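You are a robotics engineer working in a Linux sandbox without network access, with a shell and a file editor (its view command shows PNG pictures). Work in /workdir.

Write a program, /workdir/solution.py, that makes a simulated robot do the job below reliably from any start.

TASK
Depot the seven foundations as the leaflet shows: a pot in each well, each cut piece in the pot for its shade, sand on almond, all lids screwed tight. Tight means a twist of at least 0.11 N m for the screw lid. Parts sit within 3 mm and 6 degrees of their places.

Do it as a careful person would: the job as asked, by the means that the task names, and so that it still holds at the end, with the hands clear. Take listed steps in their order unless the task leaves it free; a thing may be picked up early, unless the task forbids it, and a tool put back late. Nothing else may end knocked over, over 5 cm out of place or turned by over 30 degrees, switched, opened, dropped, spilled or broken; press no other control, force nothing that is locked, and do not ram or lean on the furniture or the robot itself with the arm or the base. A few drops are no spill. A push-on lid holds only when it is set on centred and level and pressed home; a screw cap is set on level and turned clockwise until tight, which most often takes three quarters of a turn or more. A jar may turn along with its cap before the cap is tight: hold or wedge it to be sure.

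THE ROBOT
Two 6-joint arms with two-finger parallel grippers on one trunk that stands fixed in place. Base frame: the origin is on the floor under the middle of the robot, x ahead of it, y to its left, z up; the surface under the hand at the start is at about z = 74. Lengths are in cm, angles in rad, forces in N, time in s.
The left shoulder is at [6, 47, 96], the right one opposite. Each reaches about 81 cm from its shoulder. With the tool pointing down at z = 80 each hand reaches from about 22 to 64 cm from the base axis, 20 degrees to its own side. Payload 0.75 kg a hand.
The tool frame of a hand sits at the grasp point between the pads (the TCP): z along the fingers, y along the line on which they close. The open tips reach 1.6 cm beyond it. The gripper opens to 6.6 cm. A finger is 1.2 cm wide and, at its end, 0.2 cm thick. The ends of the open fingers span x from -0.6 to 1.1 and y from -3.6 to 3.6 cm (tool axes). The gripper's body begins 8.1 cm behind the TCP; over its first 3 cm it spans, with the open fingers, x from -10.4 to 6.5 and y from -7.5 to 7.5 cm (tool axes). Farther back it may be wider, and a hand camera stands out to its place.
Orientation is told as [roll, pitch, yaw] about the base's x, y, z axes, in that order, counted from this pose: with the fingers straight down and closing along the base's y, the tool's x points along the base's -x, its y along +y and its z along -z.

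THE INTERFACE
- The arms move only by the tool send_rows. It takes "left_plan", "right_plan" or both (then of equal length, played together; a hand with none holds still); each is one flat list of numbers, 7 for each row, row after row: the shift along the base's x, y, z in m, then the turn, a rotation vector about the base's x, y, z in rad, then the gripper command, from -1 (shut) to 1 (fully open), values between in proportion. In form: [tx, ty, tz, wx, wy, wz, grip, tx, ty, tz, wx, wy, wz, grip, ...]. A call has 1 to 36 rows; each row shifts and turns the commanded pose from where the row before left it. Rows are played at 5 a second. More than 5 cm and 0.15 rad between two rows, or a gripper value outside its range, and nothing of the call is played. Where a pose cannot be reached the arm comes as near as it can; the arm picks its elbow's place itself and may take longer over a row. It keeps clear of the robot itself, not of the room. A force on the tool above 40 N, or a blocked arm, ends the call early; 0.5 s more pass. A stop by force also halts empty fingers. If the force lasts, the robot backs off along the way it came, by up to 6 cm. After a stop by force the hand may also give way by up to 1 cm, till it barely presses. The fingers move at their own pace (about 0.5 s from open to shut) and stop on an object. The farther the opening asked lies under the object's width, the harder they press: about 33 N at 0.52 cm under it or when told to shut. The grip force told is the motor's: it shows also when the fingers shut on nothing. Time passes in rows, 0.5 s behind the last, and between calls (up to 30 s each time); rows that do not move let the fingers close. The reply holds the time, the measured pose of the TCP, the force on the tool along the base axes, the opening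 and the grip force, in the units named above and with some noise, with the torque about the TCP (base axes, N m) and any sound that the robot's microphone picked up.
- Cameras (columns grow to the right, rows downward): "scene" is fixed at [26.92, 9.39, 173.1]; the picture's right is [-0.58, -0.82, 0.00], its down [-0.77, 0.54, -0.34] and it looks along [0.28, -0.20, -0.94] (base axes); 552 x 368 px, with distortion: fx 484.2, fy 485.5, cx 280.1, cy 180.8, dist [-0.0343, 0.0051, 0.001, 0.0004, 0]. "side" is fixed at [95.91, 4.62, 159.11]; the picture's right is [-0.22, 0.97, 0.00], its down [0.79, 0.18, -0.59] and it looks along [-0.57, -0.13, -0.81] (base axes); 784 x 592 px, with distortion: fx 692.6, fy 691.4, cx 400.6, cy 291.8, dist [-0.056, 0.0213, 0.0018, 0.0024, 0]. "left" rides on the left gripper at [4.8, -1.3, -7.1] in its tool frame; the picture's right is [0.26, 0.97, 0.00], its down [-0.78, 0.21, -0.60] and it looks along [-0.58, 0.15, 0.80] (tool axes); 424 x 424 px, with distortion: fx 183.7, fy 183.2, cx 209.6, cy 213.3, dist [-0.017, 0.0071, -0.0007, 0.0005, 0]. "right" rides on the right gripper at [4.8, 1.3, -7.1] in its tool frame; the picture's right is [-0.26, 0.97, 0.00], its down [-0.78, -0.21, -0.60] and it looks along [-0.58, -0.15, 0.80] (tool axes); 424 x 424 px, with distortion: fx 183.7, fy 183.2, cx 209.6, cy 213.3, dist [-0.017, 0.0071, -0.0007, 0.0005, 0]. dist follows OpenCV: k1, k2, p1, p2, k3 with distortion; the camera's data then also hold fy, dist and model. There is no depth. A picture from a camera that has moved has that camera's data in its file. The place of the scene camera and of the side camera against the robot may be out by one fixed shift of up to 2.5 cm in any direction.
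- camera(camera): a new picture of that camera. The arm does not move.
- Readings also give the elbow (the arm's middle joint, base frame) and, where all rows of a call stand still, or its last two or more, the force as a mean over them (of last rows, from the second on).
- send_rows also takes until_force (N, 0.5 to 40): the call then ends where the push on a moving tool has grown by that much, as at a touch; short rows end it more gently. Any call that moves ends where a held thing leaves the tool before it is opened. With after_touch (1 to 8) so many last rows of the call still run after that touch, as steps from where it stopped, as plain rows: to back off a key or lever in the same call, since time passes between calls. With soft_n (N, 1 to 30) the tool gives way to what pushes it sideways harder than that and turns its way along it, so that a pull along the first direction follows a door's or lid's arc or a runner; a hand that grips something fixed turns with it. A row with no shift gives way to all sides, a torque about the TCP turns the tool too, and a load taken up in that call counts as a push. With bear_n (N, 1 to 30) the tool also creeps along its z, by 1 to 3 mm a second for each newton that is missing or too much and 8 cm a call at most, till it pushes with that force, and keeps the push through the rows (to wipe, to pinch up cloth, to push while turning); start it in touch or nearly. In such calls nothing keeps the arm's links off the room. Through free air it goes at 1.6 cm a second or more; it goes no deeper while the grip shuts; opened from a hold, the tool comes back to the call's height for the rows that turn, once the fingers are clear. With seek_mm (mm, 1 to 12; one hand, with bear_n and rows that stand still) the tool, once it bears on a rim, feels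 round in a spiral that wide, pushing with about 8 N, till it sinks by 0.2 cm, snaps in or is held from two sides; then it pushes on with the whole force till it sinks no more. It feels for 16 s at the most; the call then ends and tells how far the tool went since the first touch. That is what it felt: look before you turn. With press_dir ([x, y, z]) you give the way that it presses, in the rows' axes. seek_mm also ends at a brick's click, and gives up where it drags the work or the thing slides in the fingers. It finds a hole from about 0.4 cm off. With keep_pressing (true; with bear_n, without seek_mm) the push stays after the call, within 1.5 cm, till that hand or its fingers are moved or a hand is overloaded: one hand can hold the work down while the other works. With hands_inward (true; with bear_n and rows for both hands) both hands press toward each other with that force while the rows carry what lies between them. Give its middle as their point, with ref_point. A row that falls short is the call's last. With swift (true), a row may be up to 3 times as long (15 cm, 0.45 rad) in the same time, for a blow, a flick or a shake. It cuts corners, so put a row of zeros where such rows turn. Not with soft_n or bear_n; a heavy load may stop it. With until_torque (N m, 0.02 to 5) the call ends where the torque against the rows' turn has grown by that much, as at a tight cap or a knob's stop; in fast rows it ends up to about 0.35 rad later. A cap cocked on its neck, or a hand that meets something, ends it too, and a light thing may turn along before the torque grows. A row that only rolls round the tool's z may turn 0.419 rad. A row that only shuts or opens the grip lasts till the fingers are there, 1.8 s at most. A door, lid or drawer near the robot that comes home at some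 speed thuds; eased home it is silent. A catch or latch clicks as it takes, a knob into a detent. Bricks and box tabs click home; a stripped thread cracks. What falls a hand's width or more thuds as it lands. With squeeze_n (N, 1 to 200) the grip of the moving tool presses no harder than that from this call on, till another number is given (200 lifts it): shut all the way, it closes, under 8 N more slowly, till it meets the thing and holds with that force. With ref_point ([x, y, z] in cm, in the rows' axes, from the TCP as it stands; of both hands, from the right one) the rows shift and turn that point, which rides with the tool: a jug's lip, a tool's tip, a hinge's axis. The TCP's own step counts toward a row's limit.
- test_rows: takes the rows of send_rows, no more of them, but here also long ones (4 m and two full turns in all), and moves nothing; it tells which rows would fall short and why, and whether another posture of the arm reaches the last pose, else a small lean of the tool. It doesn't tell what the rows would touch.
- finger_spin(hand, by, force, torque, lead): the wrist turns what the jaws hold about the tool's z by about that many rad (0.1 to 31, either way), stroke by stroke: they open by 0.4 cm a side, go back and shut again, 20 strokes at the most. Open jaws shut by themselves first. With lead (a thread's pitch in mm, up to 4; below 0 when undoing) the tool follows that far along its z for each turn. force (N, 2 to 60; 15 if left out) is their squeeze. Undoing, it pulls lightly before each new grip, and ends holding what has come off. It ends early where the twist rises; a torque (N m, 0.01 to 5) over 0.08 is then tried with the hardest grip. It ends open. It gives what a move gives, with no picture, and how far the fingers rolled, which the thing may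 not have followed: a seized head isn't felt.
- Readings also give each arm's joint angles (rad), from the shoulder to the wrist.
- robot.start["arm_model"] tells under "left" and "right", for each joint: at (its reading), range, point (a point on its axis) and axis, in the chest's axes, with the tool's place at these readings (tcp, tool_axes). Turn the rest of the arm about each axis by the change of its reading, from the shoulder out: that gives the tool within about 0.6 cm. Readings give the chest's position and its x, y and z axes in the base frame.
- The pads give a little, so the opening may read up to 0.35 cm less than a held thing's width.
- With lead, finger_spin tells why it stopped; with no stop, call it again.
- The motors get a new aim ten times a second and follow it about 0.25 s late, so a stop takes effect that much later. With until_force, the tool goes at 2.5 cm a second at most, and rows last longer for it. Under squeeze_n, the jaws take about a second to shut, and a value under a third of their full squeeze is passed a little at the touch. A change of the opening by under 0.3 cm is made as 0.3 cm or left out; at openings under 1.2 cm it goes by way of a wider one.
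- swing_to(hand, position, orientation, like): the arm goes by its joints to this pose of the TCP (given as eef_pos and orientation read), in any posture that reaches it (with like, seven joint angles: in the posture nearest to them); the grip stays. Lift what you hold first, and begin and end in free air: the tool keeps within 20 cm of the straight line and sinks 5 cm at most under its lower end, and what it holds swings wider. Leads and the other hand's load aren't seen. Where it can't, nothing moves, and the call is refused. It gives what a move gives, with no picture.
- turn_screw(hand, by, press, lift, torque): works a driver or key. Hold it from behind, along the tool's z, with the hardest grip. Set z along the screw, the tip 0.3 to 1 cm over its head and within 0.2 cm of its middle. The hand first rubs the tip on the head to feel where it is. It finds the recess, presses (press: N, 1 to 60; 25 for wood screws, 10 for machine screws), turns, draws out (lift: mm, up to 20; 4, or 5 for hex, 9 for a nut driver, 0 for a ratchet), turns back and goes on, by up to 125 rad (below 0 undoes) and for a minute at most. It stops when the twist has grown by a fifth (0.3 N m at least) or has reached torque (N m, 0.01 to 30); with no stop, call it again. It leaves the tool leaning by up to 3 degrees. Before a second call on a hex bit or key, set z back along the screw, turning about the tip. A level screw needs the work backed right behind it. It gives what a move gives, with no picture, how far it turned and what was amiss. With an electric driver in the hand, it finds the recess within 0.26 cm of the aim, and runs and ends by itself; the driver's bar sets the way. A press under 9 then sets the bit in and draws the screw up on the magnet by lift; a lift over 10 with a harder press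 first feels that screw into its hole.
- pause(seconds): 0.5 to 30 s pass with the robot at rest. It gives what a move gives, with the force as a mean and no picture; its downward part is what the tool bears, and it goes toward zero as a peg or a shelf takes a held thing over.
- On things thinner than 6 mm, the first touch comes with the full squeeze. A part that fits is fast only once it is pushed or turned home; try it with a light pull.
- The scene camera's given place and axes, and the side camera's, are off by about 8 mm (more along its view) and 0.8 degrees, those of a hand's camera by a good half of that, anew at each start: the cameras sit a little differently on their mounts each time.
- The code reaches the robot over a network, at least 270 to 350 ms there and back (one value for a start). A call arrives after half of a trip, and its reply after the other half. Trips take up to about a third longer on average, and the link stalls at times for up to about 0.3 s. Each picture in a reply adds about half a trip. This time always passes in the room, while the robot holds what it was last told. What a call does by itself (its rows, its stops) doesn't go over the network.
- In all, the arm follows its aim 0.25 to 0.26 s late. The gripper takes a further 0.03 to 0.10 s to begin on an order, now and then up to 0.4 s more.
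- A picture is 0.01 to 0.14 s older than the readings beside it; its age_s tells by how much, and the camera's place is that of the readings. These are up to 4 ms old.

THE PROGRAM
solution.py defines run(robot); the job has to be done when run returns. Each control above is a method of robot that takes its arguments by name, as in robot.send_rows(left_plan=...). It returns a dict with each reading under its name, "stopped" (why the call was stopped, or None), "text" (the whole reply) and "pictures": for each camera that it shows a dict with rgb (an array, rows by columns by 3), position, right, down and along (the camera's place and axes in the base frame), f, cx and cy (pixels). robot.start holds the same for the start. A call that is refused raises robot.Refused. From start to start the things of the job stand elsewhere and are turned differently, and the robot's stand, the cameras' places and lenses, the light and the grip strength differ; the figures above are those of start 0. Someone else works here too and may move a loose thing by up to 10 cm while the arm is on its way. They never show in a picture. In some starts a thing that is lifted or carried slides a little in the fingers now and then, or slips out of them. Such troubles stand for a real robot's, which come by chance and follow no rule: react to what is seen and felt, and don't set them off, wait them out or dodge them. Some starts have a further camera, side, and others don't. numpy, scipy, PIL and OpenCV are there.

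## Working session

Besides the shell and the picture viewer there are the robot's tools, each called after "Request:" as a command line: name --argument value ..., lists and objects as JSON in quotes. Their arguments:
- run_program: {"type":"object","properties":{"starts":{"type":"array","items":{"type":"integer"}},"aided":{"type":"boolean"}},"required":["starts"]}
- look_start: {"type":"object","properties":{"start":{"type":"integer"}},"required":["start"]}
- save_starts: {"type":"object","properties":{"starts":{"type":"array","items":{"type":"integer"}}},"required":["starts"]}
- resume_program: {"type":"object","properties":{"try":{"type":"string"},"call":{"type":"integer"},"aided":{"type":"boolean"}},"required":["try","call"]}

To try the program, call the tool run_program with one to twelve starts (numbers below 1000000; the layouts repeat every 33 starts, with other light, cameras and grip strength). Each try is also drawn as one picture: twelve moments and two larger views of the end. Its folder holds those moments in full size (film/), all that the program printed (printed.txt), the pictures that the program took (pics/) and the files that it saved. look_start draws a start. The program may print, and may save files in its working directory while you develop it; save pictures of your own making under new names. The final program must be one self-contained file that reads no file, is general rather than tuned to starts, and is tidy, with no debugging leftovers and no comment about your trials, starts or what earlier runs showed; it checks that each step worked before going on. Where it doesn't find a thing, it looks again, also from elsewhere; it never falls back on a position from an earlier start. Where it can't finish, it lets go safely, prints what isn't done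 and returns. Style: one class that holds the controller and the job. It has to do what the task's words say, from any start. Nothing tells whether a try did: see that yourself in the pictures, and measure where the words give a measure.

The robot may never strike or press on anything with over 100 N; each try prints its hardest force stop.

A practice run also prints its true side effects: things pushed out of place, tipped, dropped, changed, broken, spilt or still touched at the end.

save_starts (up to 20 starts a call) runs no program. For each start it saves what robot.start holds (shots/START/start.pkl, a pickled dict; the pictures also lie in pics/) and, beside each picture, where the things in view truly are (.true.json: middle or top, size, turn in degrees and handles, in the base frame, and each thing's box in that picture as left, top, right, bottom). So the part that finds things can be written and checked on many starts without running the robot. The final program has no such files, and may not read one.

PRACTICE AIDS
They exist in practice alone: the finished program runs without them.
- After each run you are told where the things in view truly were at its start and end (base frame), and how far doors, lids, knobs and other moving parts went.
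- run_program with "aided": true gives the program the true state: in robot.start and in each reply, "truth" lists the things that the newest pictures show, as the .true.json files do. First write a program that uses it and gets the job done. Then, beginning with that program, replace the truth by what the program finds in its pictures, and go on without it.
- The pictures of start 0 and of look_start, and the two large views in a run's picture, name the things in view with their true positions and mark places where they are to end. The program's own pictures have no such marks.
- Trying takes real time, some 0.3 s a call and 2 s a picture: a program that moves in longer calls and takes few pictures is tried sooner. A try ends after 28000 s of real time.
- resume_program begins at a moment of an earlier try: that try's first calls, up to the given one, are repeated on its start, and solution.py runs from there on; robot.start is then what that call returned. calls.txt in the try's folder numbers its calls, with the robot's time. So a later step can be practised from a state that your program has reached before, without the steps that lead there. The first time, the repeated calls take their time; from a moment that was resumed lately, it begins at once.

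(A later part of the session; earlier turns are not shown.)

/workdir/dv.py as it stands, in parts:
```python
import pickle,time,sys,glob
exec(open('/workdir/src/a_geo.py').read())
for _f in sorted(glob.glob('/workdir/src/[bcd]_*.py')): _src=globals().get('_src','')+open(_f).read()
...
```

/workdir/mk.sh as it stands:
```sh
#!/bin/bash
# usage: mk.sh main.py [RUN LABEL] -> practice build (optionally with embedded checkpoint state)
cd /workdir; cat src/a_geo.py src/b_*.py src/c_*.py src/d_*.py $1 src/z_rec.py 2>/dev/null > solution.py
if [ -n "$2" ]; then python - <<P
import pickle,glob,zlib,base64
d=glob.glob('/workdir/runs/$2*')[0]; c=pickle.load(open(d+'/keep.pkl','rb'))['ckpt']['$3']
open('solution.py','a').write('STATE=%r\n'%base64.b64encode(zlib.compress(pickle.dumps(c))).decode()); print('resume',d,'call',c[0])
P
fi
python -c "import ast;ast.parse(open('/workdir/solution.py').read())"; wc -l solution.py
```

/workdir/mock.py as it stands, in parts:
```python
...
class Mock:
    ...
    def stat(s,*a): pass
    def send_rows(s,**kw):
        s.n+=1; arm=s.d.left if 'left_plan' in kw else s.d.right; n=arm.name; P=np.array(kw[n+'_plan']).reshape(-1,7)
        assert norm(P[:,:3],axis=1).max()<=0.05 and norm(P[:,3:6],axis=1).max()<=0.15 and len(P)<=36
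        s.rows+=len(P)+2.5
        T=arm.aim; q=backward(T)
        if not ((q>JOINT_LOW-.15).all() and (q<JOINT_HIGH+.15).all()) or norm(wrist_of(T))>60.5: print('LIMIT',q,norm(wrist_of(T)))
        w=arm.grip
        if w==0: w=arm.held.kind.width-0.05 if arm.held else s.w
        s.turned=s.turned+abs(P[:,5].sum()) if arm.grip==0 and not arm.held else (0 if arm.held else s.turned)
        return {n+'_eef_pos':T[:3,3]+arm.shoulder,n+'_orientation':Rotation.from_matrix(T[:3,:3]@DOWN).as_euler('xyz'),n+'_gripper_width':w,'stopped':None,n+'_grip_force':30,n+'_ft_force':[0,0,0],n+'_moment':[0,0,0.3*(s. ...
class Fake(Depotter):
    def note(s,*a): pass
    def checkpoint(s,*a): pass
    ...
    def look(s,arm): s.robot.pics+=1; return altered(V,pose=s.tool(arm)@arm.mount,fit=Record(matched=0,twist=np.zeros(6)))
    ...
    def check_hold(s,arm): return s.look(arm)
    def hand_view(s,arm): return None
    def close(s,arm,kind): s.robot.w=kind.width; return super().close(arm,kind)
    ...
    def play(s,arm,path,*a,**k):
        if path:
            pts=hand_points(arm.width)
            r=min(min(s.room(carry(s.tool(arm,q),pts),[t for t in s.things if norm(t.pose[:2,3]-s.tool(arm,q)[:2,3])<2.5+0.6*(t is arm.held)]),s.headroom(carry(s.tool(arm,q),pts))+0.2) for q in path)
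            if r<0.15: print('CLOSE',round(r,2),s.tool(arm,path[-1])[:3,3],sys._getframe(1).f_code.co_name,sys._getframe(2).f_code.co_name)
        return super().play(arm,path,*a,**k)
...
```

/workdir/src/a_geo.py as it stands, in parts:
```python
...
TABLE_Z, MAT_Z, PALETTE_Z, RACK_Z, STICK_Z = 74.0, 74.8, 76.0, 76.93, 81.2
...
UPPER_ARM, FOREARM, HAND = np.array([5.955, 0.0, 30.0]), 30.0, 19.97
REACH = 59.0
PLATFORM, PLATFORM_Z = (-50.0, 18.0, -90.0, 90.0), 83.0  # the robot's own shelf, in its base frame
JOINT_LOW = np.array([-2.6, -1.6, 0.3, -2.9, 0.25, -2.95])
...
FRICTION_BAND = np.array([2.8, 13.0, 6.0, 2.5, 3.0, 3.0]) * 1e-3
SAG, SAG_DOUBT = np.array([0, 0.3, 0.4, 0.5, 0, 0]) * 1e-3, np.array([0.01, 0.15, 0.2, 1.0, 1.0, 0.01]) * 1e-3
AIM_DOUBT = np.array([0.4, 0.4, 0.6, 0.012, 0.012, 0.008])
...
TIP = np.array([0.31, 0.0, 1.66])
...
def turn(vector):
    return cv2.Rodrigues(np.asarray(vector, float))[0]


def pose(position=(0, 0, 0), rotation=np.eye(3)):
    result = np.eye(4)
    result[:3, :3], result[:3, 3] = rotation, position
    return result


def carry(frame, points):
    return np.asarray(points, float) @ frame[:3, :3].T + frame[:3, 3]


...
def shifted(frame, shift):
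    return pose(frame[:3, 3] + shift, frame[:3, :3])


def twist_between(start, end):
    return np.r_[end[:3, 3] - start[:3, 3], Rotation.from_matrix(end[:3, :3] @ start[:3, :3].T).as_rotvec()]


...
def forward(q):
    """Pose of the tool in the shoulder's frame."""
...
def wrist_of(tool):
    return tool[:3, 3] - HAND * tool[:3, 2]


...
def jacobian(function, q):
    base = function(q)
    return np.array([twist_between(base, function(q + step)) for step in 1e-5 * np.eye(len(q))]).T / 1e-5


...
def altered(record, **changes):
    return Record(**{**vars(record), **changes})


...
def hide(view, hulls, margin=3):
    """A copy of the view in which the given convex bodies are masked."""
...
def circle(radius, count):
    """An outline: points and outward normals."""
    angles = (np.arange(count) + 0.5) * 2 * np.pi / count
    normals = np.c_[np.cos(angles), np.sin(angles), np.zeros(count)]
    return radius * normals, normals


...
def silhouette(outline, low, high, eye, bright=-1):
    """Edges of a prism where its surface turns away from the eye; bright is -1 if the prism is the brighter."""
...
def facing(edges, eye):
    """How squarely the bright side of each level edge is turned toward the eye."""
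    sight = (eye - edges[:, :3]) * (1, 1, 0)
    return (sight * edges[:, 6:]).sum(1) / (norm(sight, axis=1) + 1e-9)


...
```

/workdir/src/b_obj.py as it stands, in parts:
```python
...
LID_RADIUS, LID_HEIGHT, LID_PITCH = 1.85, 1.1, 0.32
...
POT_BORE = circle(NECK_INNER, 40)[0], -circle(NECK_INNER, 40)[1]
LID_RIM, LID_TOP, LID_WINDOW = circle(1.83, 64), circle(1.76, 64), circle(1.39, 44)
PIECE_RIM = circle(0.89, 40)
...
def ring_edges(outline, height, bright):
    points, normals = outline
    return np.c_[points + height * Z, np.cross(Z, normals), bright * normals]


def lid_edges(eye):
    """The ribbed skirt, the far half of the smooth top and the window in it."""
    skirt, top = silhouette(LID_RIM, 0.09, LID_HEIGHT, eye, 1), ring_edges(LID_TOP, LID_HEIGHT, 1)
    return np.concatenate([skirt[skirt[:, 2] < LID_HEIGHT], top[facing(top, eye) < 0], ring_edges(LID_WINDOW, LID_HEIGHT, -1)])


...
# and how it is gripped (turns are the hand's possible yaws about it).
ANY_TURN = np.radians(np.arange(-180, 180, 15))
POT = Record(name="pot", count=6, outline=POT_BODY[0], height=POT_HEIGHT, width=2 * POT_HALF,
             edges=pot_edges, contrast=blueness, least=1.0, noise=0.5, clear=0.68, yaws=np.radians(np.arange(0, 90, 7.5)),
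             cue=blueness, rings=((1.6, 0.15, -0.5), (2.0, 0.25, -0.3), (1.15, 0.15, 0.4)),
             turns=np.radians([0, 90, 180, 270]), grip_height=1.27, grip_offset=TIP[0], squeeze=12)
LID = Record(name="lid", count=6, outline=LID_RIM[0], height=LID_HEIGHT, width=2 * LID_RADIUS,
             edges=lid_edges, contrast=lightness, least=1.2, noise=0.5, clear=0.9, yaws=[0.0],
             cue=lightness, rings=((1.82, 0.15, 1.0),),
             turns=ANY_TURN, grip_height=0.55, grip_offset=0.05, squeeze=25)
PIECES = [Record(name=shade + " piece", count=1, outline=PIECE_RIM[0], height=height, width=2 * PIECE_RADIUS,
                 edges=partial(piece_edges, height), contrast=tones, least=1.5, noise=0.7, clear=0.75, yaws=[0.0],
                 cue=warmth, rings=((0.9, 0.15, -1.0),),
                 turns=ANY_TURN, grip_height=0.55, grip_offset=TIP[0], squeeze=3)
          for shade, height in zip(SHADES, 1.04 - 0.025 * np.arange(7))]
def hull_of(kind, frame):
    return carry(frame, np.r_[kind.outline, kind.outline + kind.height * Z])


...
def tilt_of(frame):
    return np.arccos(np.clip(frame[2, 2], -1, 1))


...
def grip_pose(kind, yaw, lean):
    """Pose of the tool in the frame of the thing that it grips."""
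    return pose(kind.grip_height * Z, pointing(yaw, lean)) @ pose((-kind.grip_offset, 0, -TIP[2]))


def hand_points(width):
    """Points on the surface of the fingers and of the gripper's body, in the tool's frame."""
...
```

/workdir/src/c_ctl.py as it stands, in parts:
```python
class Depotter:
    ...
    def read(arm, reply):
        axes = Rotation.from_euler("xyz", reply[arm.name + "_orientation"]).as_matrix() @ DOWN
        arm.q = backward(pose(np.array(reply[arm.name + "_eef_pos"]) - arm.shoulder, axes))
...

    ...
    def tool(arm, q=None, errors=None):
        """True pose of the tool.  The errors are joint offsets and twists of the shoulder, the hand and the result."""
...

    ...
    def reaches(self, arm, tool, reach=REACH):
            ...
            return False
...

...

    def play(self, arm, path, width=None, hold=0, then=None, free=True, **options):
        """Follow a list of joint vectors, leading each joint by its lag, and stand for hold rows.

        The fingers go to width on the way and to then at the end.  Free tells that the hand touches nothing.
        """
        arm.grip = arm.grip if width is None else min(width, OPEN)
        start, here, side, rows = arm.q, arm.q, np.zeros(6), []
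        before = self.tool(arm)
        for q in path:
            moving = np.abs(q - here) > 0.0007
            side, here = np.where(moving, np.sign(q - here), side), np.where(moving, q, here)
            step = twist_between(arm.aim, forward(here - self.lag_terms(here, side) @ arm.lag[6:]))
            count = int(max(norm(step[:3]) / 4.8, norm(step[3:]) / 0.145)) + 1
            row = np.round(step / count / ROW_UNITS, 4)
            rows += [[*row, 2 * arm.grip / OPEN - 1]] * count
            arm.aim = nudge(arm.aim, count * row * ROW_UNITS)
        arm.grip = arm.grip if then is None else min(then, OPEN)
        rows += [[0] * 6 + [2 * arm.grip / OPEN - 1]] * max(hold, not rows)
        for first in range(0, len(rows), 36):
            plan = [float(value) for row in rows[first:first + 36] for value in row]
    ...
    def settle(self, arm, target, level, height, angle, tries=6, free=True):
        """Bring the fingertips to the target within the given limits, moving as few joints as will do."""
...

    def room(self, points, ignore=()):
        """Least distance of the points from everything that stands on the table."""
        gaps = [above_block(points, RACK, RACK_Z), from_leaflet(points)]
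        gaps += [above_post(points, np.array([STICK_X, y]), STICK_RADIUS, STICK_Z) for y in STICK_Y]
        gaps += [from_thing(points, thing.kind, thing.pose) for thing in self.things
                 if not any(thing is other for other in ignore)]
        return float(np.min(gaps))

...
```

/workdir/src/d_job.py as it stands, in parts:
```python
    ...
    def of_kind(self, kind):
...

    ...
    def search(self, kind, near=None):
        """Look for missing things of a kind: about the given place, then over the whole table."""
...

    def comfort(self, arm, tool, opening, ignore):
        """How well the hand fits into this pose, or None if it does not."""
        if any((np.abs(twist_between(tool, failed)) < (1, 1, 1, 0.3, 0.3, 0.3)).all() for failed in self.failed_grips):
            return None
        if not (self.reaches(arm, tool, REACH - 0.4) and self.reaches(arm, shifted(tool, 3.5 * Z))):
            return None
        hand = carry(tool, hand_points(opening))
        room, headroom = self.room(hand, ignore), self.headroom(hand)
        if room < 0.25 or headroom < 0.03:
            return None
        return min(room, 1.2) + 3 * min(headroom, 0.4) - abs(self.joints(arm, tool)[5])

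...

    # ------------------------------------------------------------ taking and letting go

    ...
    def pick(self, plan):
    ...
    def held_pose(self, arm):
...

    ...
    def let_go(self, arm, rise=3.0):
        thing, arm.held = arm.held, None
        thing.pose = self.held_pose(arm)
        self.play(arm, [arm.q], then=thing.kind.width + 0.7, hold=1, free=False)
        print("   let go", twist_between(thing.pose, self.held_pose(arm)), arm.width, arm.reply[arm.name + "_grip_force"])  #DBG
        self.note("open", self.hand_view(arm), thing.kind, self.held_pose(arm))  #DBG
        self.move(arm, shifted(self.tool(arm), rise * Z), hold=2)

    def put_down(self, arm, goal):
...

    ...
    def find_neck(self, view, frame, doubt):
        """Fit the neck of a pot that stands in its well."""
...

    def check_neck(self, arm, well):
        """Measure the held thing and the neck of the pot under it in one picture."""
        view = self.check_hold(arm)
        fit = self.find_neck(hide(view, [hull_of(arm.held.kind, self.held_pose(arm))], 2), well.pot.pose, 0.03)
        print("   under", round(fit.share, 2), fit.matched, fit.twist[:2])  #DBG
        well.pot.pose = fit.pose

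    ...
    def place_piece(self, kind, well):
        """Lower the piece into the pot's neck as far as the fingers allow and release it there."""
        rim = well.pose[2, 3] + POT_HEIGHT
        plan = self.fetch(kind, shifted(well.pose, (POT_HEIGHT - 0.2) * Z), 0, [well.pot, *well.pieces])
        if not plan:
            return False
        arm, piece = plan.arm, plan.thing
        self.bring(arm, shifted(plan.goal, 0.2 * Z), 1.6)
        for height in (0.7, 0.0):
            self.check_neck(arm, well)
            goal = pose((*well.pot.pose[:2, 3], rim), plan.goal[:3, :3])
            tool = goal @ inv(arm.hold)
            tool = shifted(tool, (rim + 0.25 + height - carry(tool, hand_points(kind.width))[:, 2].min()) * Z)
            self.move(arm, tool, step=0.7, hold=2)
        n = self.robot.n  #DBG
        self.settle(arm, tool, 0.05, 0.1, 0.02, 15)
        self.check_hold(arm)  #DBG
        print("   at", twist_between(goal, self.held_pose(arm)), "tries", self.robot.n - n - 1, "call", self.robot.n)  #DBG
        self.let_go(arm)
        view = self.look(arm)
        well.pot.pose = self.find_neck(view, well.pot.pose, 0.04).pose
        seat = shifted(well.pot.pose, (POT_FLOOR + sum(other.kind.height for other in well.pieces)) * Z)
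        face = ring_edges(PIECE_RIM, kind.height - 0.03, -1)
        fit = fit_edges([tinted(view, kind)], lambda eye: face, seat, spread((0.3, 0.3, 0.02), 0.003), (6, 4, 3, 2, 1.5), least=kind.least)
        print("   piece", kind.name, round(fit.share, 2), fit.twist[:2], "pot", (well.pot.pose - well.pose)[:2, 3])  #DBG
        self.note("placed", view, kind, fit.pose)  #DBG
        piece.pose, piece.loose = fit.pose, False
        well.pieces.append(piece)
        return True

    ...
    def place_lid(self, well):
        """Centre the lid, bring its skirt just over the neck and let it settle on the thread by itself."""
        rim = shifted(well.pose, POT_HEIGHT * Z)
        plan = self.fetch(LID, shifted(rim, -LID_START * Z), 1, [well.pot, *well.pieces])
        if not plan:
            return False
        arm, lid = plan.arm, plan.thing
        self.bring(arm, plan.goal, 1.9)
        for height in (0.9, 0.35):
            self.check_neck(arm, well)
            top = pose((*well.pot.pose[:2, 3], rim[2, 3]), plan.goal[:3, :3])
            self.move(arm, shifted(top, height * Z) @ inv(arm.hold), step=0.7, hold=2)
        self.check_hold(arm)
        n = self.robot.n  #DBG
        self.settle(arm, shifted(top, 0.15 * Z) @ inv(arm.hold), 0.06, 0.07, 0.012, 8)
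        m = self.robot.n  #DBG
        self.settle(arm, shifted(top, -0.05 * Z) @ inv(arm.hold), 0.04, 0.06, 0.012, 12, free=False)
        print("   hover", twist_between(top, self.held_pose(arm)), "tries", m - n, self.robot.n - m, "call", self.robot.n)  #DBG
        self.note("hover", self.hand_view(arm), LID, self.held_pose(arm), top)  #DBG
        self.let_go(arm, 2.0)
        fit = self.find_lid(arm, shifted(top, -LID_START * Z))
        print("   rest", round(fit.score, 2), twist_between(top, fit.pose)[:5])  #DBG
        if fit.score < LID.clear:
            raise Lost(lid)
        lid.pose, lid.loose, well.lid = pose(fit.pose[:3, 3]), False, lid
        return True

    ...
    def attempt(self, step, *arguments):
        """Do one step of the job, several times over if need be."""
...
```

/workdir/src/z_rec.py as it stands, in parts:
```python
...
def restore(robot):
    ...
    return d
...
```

```bash
cd /workdir; rm -rf src_bak3; cp -r src src_bak3
python - <<'E'
import re
def sub(f,a,b,n=1):
    s=open(f).read(); assert s.count(a)>=1,(f,a); open(f,'w').write(s.replace(a,b) if n==0 else s.replace(a,b,n))
B='src/b_obj.py'; C='src/c_ctl.py'; D='src/d_job.py'; A='src/a_geo.py'
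sub(A,'REACH = 59.0\n','REACH, STEADY_REACH = 59.0, 54.0  # of the wrist; near full stretch the arm is too unsteady for fine work\n')
sub(A,'SAG, SAG_DOUBT =','FRICTION_SOFTNESS = np.array([0.3, 0.3, 1.3, 0.3, 0.8, 0.3]) * 1e-3  # steps under this size are made by creeping\nSAG, SAG_DOUBT =')
sub(B,'''def lid_edges(eye):
    """The ribbed skirt, the far half of the smooth top and the window in it."""
    skirt, top = silhouette(LID_RIM, 0.09, LID_HEIGHT, eye, 1), ring_edges(LID_TOP, LID_HEIGHT, 1)
    return np.concatenate([skirt[skirt[:, 2] < LID_HEIGHT], top[facing(top, eye) < 0], ring_edges(LID_WINDOW, LID_HEIGHT, -1)])
''','''def lid_edges(eye):
    """The near foot and the far top of the dark skirt, and the clear window in the top."""
    foot, top, window = ring_edges(LID_RIM, 0.09, 1), ring_edges(LID_TOP, 1.0, 1), ring_edges(LID_WINDOW, LID_HEIGHT, -1)
    return np.concatenate([foot[facing(foot, eye) > 0.15], top[facing(top, eye) < 0.1], window])
''')
sub(B,'LID_RIM, LID_TOP, LID_WINDOW = circle(1.83, 64), circle(1.76, 64), circle(1.39, 44)','LID_RIM, LID_TOP, LID_WINDOW = circle(1.855, 64), circle(1.835, 64), circle(1.413, 44)')
sub(B,'ANY_TURN = np.radians(np.arange(-180, 180, 15))\n','''ANY_TURN = np.radians(np.arange(-180, 180, 10))
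UPRIGHT = np.radians(np.arange(0, 55, 3))
OVERHEAD = -np.radians([28, 31, 34, 37, 40, 25, 22])  # leaning back, the hand has its camera right above its fingertips
''')
sub(B,'turns=ANY_TURN, grip_height=0.55, grip_offset=TIP[0], squeeze=3)','turns=ANY_TURN, grip_height=height - 0.35, grip_offset=0.1, squeeze=3)')
sub(C,'''then=None, free=True, **options):''','''then=None, free=True, lead=None, **options):''')
sub(C,'''            side, here = np.where(moving, np.sign(q - here), side), np.where(moving, q, here)
''','''            side, here = (np.where(moving, np.sign(q - here), side), np.where(moving, q, here)) if lead is None else (lead, q)
''')
sub(C,'''    def room(self, points''','''    def ease(self, arm, goal, level, height, tries=60):
        """Bring the held thing's foot to the goal within the given limits, in steps so small that the joints mostly creep."""
        limits, joints = np.array([level, level, height]), [1, 2, 3, 4]

        def miss():
            return (goal - self.held_pose(arm)[:3, 3]) / limits

        for _ in range(tries):
            self.robot.stat("ease", arm.name, miss() * limits, arm.q, "aim")  #DBG
            if max(norm(miss()[:2]), abs(miss()[2])) < 1:
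                return True
            wish = miss() * limits
            wish[2] = np.clip(wish[2], -0.06 * (norm(miss()[:2]) < 1.5), 0.15)
            effect = jacobian(lambda q: self.tool(arm, q) @ arm.hold, arm.q)[:3]
            step = np.zeros(6)
            step[[1, 3, 4]] = 0.7 * np.linalg.solve(effect[:, [1, 3, 4]], wish)
            self.play(arm, [arm.q + step], free=False, lead=step / (np.abs(step) + FRICTION_SOFTNESS))
            self.robot.stat("step", arm.name, step, arm.q)  #DBG
        return False

    def room(self, points''')
# planning
s=open(D).read()
a=s.index('    def comfort('); b=s.index('    # ------------------------------------------------------------ taking and letting go')
s=s[:a]+'''    def stretch(self, arm, tool):
        return norm(wrist_of(forward(self.joints(arm, tool))))

    def comfort(self, arm, tool, opening, ignore, reach=REACH):
        """How well the hand fits into this pose, or None if it does not."""
        if any((np.abs(twist_between(tool, failed)) < (1, 1, 1, 0.3, 0.3, 0.3)).all() for failed in self.failed_grips):
            return None
        if not (self.reaches(arm, tool, reach - 0.4) and self.reaches(arm, shifted(tool, 3.5 * Z))):
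            return None
        hand = carry(tool, hand_points(opening))
        room, headroom = self.room(hand, ignore), self.headroom(hand)
        if room < 0.25 or headroom < 0.03:
            return None
        return min(room, 1.2) + 3 * min(headroom, 0.4) - abs(np.sin(self.joints(arm, tool)[5])) - 0.3 * abs(self.joints(arm, tool)[5])

    def stance(self, arm, kind, frame, lean, opening, ignore, reach=REACH):
        """The best yaw of the hand about a thing in this pose, or None."""
        options = [(self.comfort(arm, frame @ grip_pose(kind, yaw, lean), opening, ignore, reach), yaw) for yaw in kind.turns]
        return max((option for option in options if option[0] is not None), default=(None, None))[1]

    def plan(self, arm, thing, start, goal, leans, reach, ignore):
        """The first of the leans with which the arm can take the thing from the start to the goal, or None."""
        kind, ignore = thing.kind, [thing, *ignore]
        for cost, lean in enumerate(leans):
            give = self.stance(arm, kind, goal, lean, kind.width + 0.8, ignore, reach)
            take = None if give is None else self.stance(arm, kind, start, lean, kind.width + 1.4, ignore)
            if take is not None:
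                cost += self.stretch(arm, goal @ grip_pose(kind, give, lean)) / 3
                return Record(arm=arm, thing=thing, lean=lean, cost=cost, grip=grip_pose(kind, take, lean),
                              goal=goal @ pose(rotation=turn((give - take) * Z)))
        return None

    def best_plan(self, thing, start, goal, fine=False, ignore=()):
        """The easier plan of the two arms.  Fine work is done with the camera overhead and the arm well bent."""
        leans, reach = (OVERHEAD, STEADY_REACH if thing.kind is LID else REACH) if fine else (UPRIGHT, REACH)
        plans = [self.plan(arm, thing, start, goal, leans, reach, ignore) for arm in self.arms]
        return min(filter(None, plans), key=lambda plan: plan.cost, default=None)

    def free_spots(self, thing):
        """Free places on the mat in front of the palette, those best reached by both arms first."""
        spots = [np.array([x, y, MAT_Z]) for x in (-12.3, -10.5, -8.7) for y in np.arange(-24, 24.1, 1.5)]
        spots = [spot for spot in spots if self.room(spot[None] + 0.5 * Z, [thing]) > 4.2]
        return sorted(spots, key=lambda spot: max(norm(spot - arm.base[:3, 3]) for arm in self.arms))

    def relay_plan(self, thing, goal, fine, ignore):
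        """A plan to set the thing down where it can be taken on to the goal.  Its cost is the larger of the two."""
        plans = []
        for spot in self.free_spots(thing)[:24:3]:
            first = self.best_plan(thing, thing.pose, pose(spot, turn(np.pi / 4 * Z)))
            second = first and self.best_plan(thing, first.goal, goal, fine, ignore)
            if second:
                plans.append((first.cost + second.cost, altered(first, cost=max(first.cost, second.cost))))
        return min(plans, key=lambda option: option[0], default=(None, None))[1]

    def fetch(self, kind, goal, side, ignore=()):
        """Take up the loose thing that lies farthest to the given side, in a grip that suits the goal."""
        fine = kind is not POT
        if not any(thing.loose for thing in self.of_kind(kind)):
            self.search(kind)
        for thing in sorted(self.of_kind(kind), key=lambda thing: -side * thing.pose[1, 3]):
            if not thing.loose:
                continue
            plan = self.best_plan(thing, thing.pose, goal, fine, ignore)
            aslant = fine and tilt_of(thing.pose) > 0.06
            if plan is None or aslant or plan.lean > np.radians(25):
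                relay = self.relay_plan(thing, goal, fine, ignore)
                if relay and (plan is None or aslant or relay.cost < plan.cost - 2.5):
                    print("relay", relay.goal[:3, 3], plan and np.degrees(plan.lean))  #DBG
                    self.pick(relay)
                    self.put_down(relay.arm, relay.goal)
                    plan = self.best_plan(thing, thing.pose, goal, fine, ignore)
            if plan:
                self.pick(plan)
                return plan
        return None

'''+s[b:]
open(D,'w').write(s)
sub(D,'''        self.play(arm, [arm.q], then=thing.kind.width + 0.7, hold=1, free=False)
        print("   let go"''','''        self.play(arm, [arm.q], width=thing.kind.width + 0.7, free=False)
        if arm.width < thing.kind.width + 0.3:
            self.play(arm, [], free=False)
        print("   let go"''')
sub(D,'''        self.settle(arm, tool, 0.05, 0.1, 0.02, 15)
''','''        self.ease(arm, (tool @ arm.hold)[:3, 3], 0.04, 0.1)
''')
sub(D,'''        self.settle(arm, shifted(top, 0.15 * Z) @ inv(arm.hold), 0.06, 0.07, 0.012, 8)
        m = self.robot.n  #DBG
        self.settle(arm, shifted(top, -0.05 * Z) @ inv(arm.hold), 0.04, 0.06, 0.012, 12, free=False)
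''','''        self.ease(arm, top[:3, 3] + 0.15 * Z, 0.04, 0.07)
        self.note("high", self.look(arm), LID, self.held_pose(arm), top)  #DBG
        m = self.robot.n  #DBG
        self.ease(arm, top[:3, 3] - 0.1 * Z, 0.04, 0.05)
''')
sub(D,'''        fit = self.find_neck(hide(view, [hull_of(arm.held.kind, self.held_pose(arm))], 2), well.pot.pose, 0.03)
''','''        held = self.held_pose(arm)
        if arm.held.kind is LID:
            view = altered(view, hidden=view.hidden | (1 - hide(altered(view, hidden=0 * view.hidden), [carry(held, circle(1.3, 40)[0] + LID_HEIGHT * Z)], 0).hidden))
        else:
            view = hide(view, [hull_of(arm.held.kind, held)], 2)
        fit = self.find_neck(view, well.pot.pose, 0.03)
''')
E
sed -i "s/def send_rows(s,\*\*kw):/def pause(s,**kw): return s.last\n    def send_rows(s,**kw):\n        s.last=s._send(**kw); return s.last\n    def _send(s,**kw):/" mock.py
sed -i "s/    def hand_view(s,arm): return None/    def hand_view(s,arm): return None\n    def check_neck(s,arm,well): s.look(arm)/" mock.py
python mock.py 34 2>&1 | grep -E "pick|relay|LIMIT|CLOSE|####|Error|line|\[\(" | cut -c1-110 | head -50
```

```text
#### start 34 [48.  -5.5  0. ]
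pick pot right 0 [-16.5 -20.7  74.5] call 0
pick pot right 0 [-11.9  -1.   74.8] call 13
pick pot right 6 [-14.7  11.9  74.8] call 25
pick pot left 24 [ 7.6 22.9 74.7] call 37
pick pot left 9 [16.2 33.4 74. ] call 50
pick pot left 0 [-9.7 34.  74.1] call 62
pick cocoa piece left -28 [ 9.6 15.  81.1] call 74
pick chestnut piece left -28 [ 9.6 10.  81.1] call 83
pick amber piece right -31 [ 9.6  5.  81.1] call 94
pick toffee piece right -28 [ 9.6  0.  81.1] call 108
pick honey piece right -28 [ 9.6 -5.  81.1] call 119
pick almond piece right -28 [  9.6 -10.   81.1] call 129
pick sand piece right -28 [  9.6 -15.   81.1] call 141
pick lid left -34 [-9.5 -9.1 74.8] call 153
pick lid left -37 [-19.3 -13.9  74. ] call 200
pick lid right -28 [  1.1 -22.6  74.8] call 252
CLOSE 0.12 [  1.82 -23.01  76.82] move pick
pick lid right -28 [ -4.8 -24.2  74.9] call 305
relay [-12.3   6.   74.8] -28.0
pick lid right 3 [ 11.9 -27.4  74.9] call 350
pick lid right -28 [-12.3   6.   74.8] call 360
pick lid right -28 [  1.3 -31.7  73.9] call 406
CLOSE 0.14 [  2.14 -31.56  75.93] move pick
[(True, 1, True, True), (True, 1, True, True), (True, 1, True, True), (True, 1, True, True), (True, 1, True, T
#### calls 451 pics 109 s 911.7 cpu 31
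```

```bash
cd /workdir; cat > e19.py <<'E'


TAIL = 2
def main(robot, keep):
    d = restore(robot)
    for kind, well in zip(PIECES, d.wells + d.wells[-1:]):
        d.attempt(d.place_piece, kind, well)
    d.checkpoint("pieces")
    for well in d.wells:
        if d.attempt(d.place_lid, well):
            d.attempt(d.tighten, well)
E
./mk.sh e19.py 026_start101 pots
```

```text
resume /workdir/runs/026_start101 call 214
1520 solution.py
```

Request:
resume_program --try "026_start101" --call 214 --aided true

```text
start 101: the program ran to its end; ended at 2159 s after 1100 calls; force stops 0; side effects: none; picture: runs/028_start101/film.png
truly, at the start (base frame, cm): square pot middle [51.5, 18.5, 76.0], turned 50.0 degrees; square pot middle [61.3, 30.4, 75.2], turned -41.0 degrees; square pot middle [54.1, 28.4, 75.2], turned 81.0 degrees; square pot middle [29.4, 13.6, 75.2], turned 73.0 degrees; square pot middle [42.0, 20.9, 76.0], turned 56.0 degrees; square pot middle [32.6, 23.6, 75.7], turned 54.0 degrees; cut cocoa piece middle [57.6, 9.5, 81.6], turned -90.0 degrees; cut chestnut piece middle [57.6, 4.5, 81.5], turned -90.0 degrees; cut amber piece middle [57.6, -0.5, 81.5], turned -90.0 degrees; cut toffee piece middle [57.6, -5.5, 81.5], turned -90.0 degrees; cut honey piece middle [57.6, -10.5, 81.5], turned -90.0 degrees; cut almond piece middle [57.6, -15.5, 81.5], turned -90.0 degrees; cut sand piece middle [57.6, -20.5, 81.5], turned -90.0 degrees; screw lid middle [59.4, -27.2, 75.3], turned 77.0 degrees; screw lid middle [50.0, -29.8, 75.3], turned -90.0 degrees; screw lid middle [44.0, -27.9, 75.3], turned 69.0 degrees
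truly, at the end (base frame, cm): square pot middle [48.1, -14.9, 76.4], turned -1.0 degrees; square pot middle [48.1, 10.3, 76.4], turned 90.0 degrees; square pot middle [48.1, 4.0, 76.4], turned 90.0 degrees; square pot middle [48.1, -21.2, 76.4], turned 1.0 degrees; square pot middle [48.1, -8.6, 76.4], turned -2.0 degrees; square pot middle [48.1, -2.3, 76.4], turned 180.0 degrees; cut cocoa piece middle [48.1, 10.4, 76.2], turned -94.0 degrees; cut chestnut piece middle [48.2, 3.9, 76.2], turned -121.0 degrees; cut amber piece middle [48.1, -2.4, 76.2], turned -102.0 degrees; cut toffee piece middle [48.3, -8.6, 76.2], turned -65.0 degrees; cut honey piece middle [48.2, -14.6, 76.2], turned 134.0 degrees; cut almond piece middle [48.1, -21.1, 76.2], turned 50.0 degrees; cut sand piece middle [48.1, -21.1, 77.1], turned 71.0 degrees; screw lid middle [48.1, -2.3, 77.5], turned 80.0 degrees; screw lid middle [54.0, -10.0, 76.3], turned 4.0 degrees; screw lid middle [48.1, -8.6, 77.5], turned -88.0 degrees
   screwed 1.47 -0.06 0.005379575493973564 call 1314
```

```bash
cd /workdir; ls runs | tail -3; grep -vE "^      [0-9]" runs/028_start101/out.txt | cut -c1-170 | head -150
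```

```text
026_start114
027_start34
028_start101
pick cocoa piece left -28 [ 9.6 15.  81.1] call 214
   sight 1.32 [0.12 0.08 0.32] 167
   grip 1.69 4.2 [-0.01 -0.04  0.  ]
   hold 1.19 [-0.03  0.01 -0.01 -0.    0.   -0.  ] 141 [-0.12  0.05  0.07]
   under 0.74 17 [ 0.02 -0.04]
   hold 1.11 [-0.04  0.01  0.   -0.    0.   -0.  ] 120 [-0.02  0.02  0.  ]
   under 0.74 28 [-0.01 -0.01]
   hold 1.18 [-0.04  0.01  0.   -0.    0.    0.  ] 103 [-0.02 -0.01  0.02]
   at [-0.   -0.01 -0.25  0.01 -0.01 -0.03] tries 25 call 251
   let go [ 0.02  0.04 -0.02  0.   -0.    0.  ] 2.51 0.0
   piece cocoa piece 0.68 [-0.    0.02] pot [ 0.01 -0.  ]
pick chestnut piece left -28 [ 9.6 10.  81.1] call 255
   sight 1.31 [ 0.02  0.04 -0.05] 162
   grip 1.71 2.6 [-0.12  0.17 -0.34]
   hold 1.17 [-0.01 -0.    0.01 -0.   -0.   -0.  ] 180 [-0.09  0.02  0.08]
   under 0.82 14 [ 0.02 -0.03]
   hold 1.21 [-0.01  0.    0.01 -0.   -0.   -0.  ] 144 [-0.01 -0.04  0.01]
   under 0.59 22 [-0.01  0.01]
   hold 1.33 [-0.02 -0.01  0.08 -0.   -0.   -0.  ] 130 [ 0.02 -0.04 -0.  ]
   at [-0.02  0.01 -0.74 -0.    0.    0.  ] tries 5 call 276
   let go [ 0.01 -0.03  0.04 -0.    0.    0.  ] 2.51 0.1
   piece chestnut piece 0.9 [ 0.01 -0.02] pot [ 0.08 -0.08]
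pick amber piece right -31 [ 9.6  5.  81.1] call 280
   sight 1.27 [ 0.05 -0.02 -0.08] 170
   grip 1.69 3.3 [-0.03 -0.06  0.02]
   hold 1.49 [-0.06 -0.04  0.18  0.    0.    0.  ] 119 [-0.07  0.03  0.06]
   under 0.3 7 [0.01 0.  ]
   hold 1.54 [-0.06 -0.05  0.18  0.    0.   -0.  ] 119 [-0.03 -0.01  0.01]
   under 0.12 4 [-0.  0.]
      SHORT [ 0.    0.   -0.   -0.02  0.    0.02] [ 1.  1.  1. -1. -1.  1.] call 294
   hold 1.65 [-0.07 -0.05  0.19  0.    0.   -0.  ] 101 [-0.01  0.05 -0.02]
   at [-0.01 -0.05 -0.5  -0.01  0.   -0.  ] tries 0 call 295
   let go [ 0.18  0.09  0.24  0.   -0.    0.  ] 2.51 0.1
   piece amber piece 0.82 [ 0.03 -0.05] pot [-0.03  0.01]
pick toffee piece right -28 [ 9.6  0.  81.1] call 299
   sight 1.31 [ 0.05 -0.01 -0.05] 171
   grip 1.69 2.5 [ 0.03 -0.02  0.01]
   hold 1.59 [-0.06 -0.04  0.15  0.   -0.    0.  ] 132 [-0.04  0.02  0.07]
   under 0.5 15 [-0.03 -0.03]
   hold 1.59 [-0.05 -0.04  0.13  0.   -0.    0.  ] 105 [-0.   -0.02 -0.01]
   under 0.54 20 [-0.04  0.01]
   hold 1.58 [-0.04 -0.03  0.11  0.   -0.    0.  ] 97 [-0.06  0.03  0.  ]
   at [ 0.07 -0.01  0.04 -0.05 -0.04  0.15] tries 60 call 372
   let go [-0.08 -0.06 -0.04 -0.    0.    0.  ] 2.51 0.1
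   piece toffee piece 0.62 [ 0.24 -0.08] pot [ 0.02 -0.01]
pick honey piece right -28 [ 9.6 -5.  81.1] call 376
   sight 1.33 [ 0.03 -0.01 -0.08] 176
   grip 1.69 2.6 [ 0.01 -0.01  0.03]
   hold 1.57 [-0.1  -0.05  0.2   0.   -0.    0.  ] 110 [-0.04 -0.01  0.04]
   under 0.52 11 [-0.    0.02]
   hold 1.53 [-0.11 -0.03  0.2   0.   -0.    0.  ] 99 [-0.02  0.03 -0.02]
   under 0.66 21 [-0.04 -0.  ]
   hold 1.59 [-0.09 -0.03  0.15  0.   -0.    0.  ] 89 [-0.02  0.03 -0.01]
   at [-0.03 -0.01 -0.42  0.    0.    0.  ] tries 8 call 396
   let go [-0.   -0.    0.02 -0.   -0.   -0.  ] 2.51 0.0
   piece honey piece 0.67 [-0.02 -0.04] pot [-0.06 -0.06]
pick almond piece right -28 [  9.6 -10.   81.1] call 400
   sight 1.25 [-0.01 -0.03 -0.02] 171
   grip 1.71 3.4 [ 0.01 -0.09 -0.08]
   hold 1.14 [ 0.01 -0.05  0.05  0.   -0.    0.  ] 101 [-0.04 -0.    0.03]
   under 0.71 15 [-0.05  0.01]
   hold 1.29 [ 0.02 -0.02  0.12  0.   -0.    0.  ] 86 [ 0.02 -0.02  0.02]
   under 0.56 19 [-0.02  0.01]
   hold 1.21 [ 0.03 -0.02  0.11  0.   -0.    0.  ] 72 [-0.01  0.01  0.02]
   at [-0.01 -0.01 -0.4  -0.01 -0.   -0.01] tries 5 call 418
   let go [-0.03 -0.02  0.04 -0.    0.   -0.  ] 2.51 0.1
   piece almond piece 0.76 [0.01 0.02] pot [0.   0.05]
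pick sand piece right -28 [  9.6 -15.   81.1] call 422
   sight 1.28 [-0.01 -0.01  0.08] 161
   grip 1.71 3.3 [-0.1  -0.06 -0.  ]
   hold 1.34 [ 0.11 -0.01  0.07  0.   -0.    0.  ] 86 [-0.02  0.    0.03]
   under 0.65 15 [ 0.01 -0.  ]
   hold 1.36 [ 0.09 -0.01  0.09  0.   -0.    0.  ] 91 [ 0.02 -0.   -0.01]
   under 0.68 27 [0.   0.01]
   hold 1.31 [ 0.14 -0.02  0.02  0.    0.    0.  ] 80 [ 0.   -0.01  0.01]
   at [-0.05 -0.   -0.02 -0.    0.01 -0.  ] tries 12 call 448
   let go [-0.07 -0.01 -0.04 -0.    0.    0.  ] 2.51 0.0
   piece sand piece 1.0 [-0.03  0.03] pot [0.01 0.05]
== checkpoint pieces 452
pick lid left -28 [-14.1   4.1  74.8] call 452
   sight 1.4 [-0.03  0.06  0.02] 55
   grip 3.58 27.0 [-0.07  0.03 -0.09]
   hold 1.67 [ 0.11  0.   -0.01 -0.    0.03 -0.  ] 149 [-0.11  0.06  0.08]
   under 0.53 35 [-0.02 -0.  ]
   hold 1.51 [ 0.12  0.01 -0.03 -0.    0.01 -0.  ] 123 [ 0.02  0.01 -0.  ]
   under 0.7 40 [ 0.02 -0.03]
   hold 1.63 [ 0.04 -0.01  0.07  0.   -0.01  0.  ] 127 [-0.02  0.   -0.  ]
   hover [-0.02 -0.01 -0.08  0.03  0.02 -0.  ] tries 2 48 call 518
   let go [ 0.03  0.03 -0.01  0.   -0.   -0.  ] 4.4 0.0
   rest 1.75 [-0.02 -0.02 -0.59 -0.03  0.02]
   strokes left 0 1.8 call 523
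   screwed 1.47 -0.14 0.24971113145792248 call 548
pick lid left -28 [-19.2  -3.5  74.1] call 548
   sight 1.65 [ 0.01 -0.03 -0.1 ] 21
   grip 3.58 27.3 [-0.05  0.04 -0.09]
   hold 1.64 [ 0.09  0.01 -0.01 -0.    0.   -0.  ] 161 [-0.01  0.01  0.04]
   under 0.54 27 [-0.    0.01]
   hold 1.66 [ 0.08 -0.    0.06  0.    0.03  0.  ] 163 [ 0.01 -0.01  0.  ]
   under 0.64 44 [-0.04 -0.01]
   hold 1.64 [ 0.08 -0.    0.05 -0.    0.04 -0.  ] 154 [-0.03  0.01 -0.  ]
   hover [ 0.01 -0.    0.16  0.    0.01 -0.  ] tries 61 60 call 682
   let go [-0.12 -0.02 -0.    0.    0.01 -0.  ] 4.4 0.1
   rest 1.78 [ 0.02 -0.01 -0.54 -0.01 -0.  ]
   strokes left 12 0.9 call 687
   screwed 1.45 -0.07 0.3463963792105657 call 727
pick lid right -28 [ 11.5 -21.7  74.8] call 727
   sight 1.11 [-0.03  0.14 -0.04] 56
   grip 3.58 27.3 [ 0.07 -0.07 -0.09]
   hold 1.66 [-0.06 -0.01  0.04  0.    0.04  0.  ] 155 [ 0.04  0.05 -0.01]
   under 0.55 34 [-0.03 -0.01]
   hold 1.6 [-0.05 -0.01  0.03  0.    0.02  0.  ] 127 [-0.   -0.02 -0.02]
   under 0.58 36 [-0.02 -0.01]
   hold 1.56 [-0.06 -0.01  0.06  0.    0.04  0.  ] 125 [ 0.01 -0.01  0.02]
   hover [ 0.07 -0.04  1.13  0.02  0.02 -0.11] tries 61 60 call 863
   let go [ 0.06 -0.02  0.03 -0.   -0.    0.  ] 4.38 0.0
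   rest 1.72 [ 0.04  0.03 -0.5   0.04  0.01]
   strokes right 15 0.9 call 868
      SHORT [-0.02  0.02  0.   -0.01] [ 0. -1.  1.  1.  1.  0.] call 892
   screwed 1.52 -0.02 0.26280982273385695 call 908
pick lid right -28 [ -4.  -22.4  74.9] call 908
   sight 0.14 [-0.59 -0.51 -0.11] 84
LOST lid  [ -3.77 -21.68  79.19] call 910
search lid right
found lid [ 0.9 20.4 74.8] 0 1.11 0.68
relay [-12.3  12.   74.8] None
pick lid left 0 [ 0.9 20.4 74.8] call 920
   sight 0.3 [-0.5   0.42 -0.02] 241
LOST lid  [ 0.76 20.49 79.36] call 923
search lid left
found lid [-10.9 -22.4  74.8] 0 1.07 0.7
pick lid right -28 [-10.9 -22.4  74.8] call 933
   sight 1.15 [-0.05 -0.26  0.02] 38
   grip 3.58 27.1 [-0.13 -0.09  0.  ]
   hold 1.66 [ 0.02 -0.01 -0.02  0.    0.02  0.  ] 149 [ 0.1   0.05 -0.02]
   under 0.35 19 [-0.01  0.  ]
   hold 1.53 [ 0.03 -0.01 -0.04  0.    0.    0.  ] 130 [-0.02 -0.03 -0.02]
   under 0.62 44 [-0.03  0.02]
   hold 1.58 [ 0.02 -0.01  0.01  0.01  0.02  0.01] 135 [0.02 0.02 0.  ]
   hover [ 0.01  0.    0.39  0.03  0.02 -0.05] tries 7 60 call 1013
   let go [ 0.03  0.03  0.01  0.   -0.    0.  ] 4.38 0.0
   rest 1.73 [ 0.02  0.02 -0.47  0.05  0.  ]
   strokes right 0 1.8 call 1018
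   screwed 1.46 -0.02 0.5068596488674629 call 1046
pick lid right -28 [  2.  -24.3  74.9] call 1046
   sight 1.12 [ 0.02  0.01 -0.07] 34
   grip 3.6 27.5 [0.02 0.03 0.02]
   hold 1.63 [-0.03 -0.01  0.02  0.01  0.03  0.01] 140 [-0.01  0.06  0.02]
   under 0.24 14 [-0.01  0.01]
   hold 1.53 [-0.03 -0.01  0.02  0.01  0.02  0.01] 144 [ 0.   -0.02 -0.01]
   under 0.58 40 [0.03 0.05]
```

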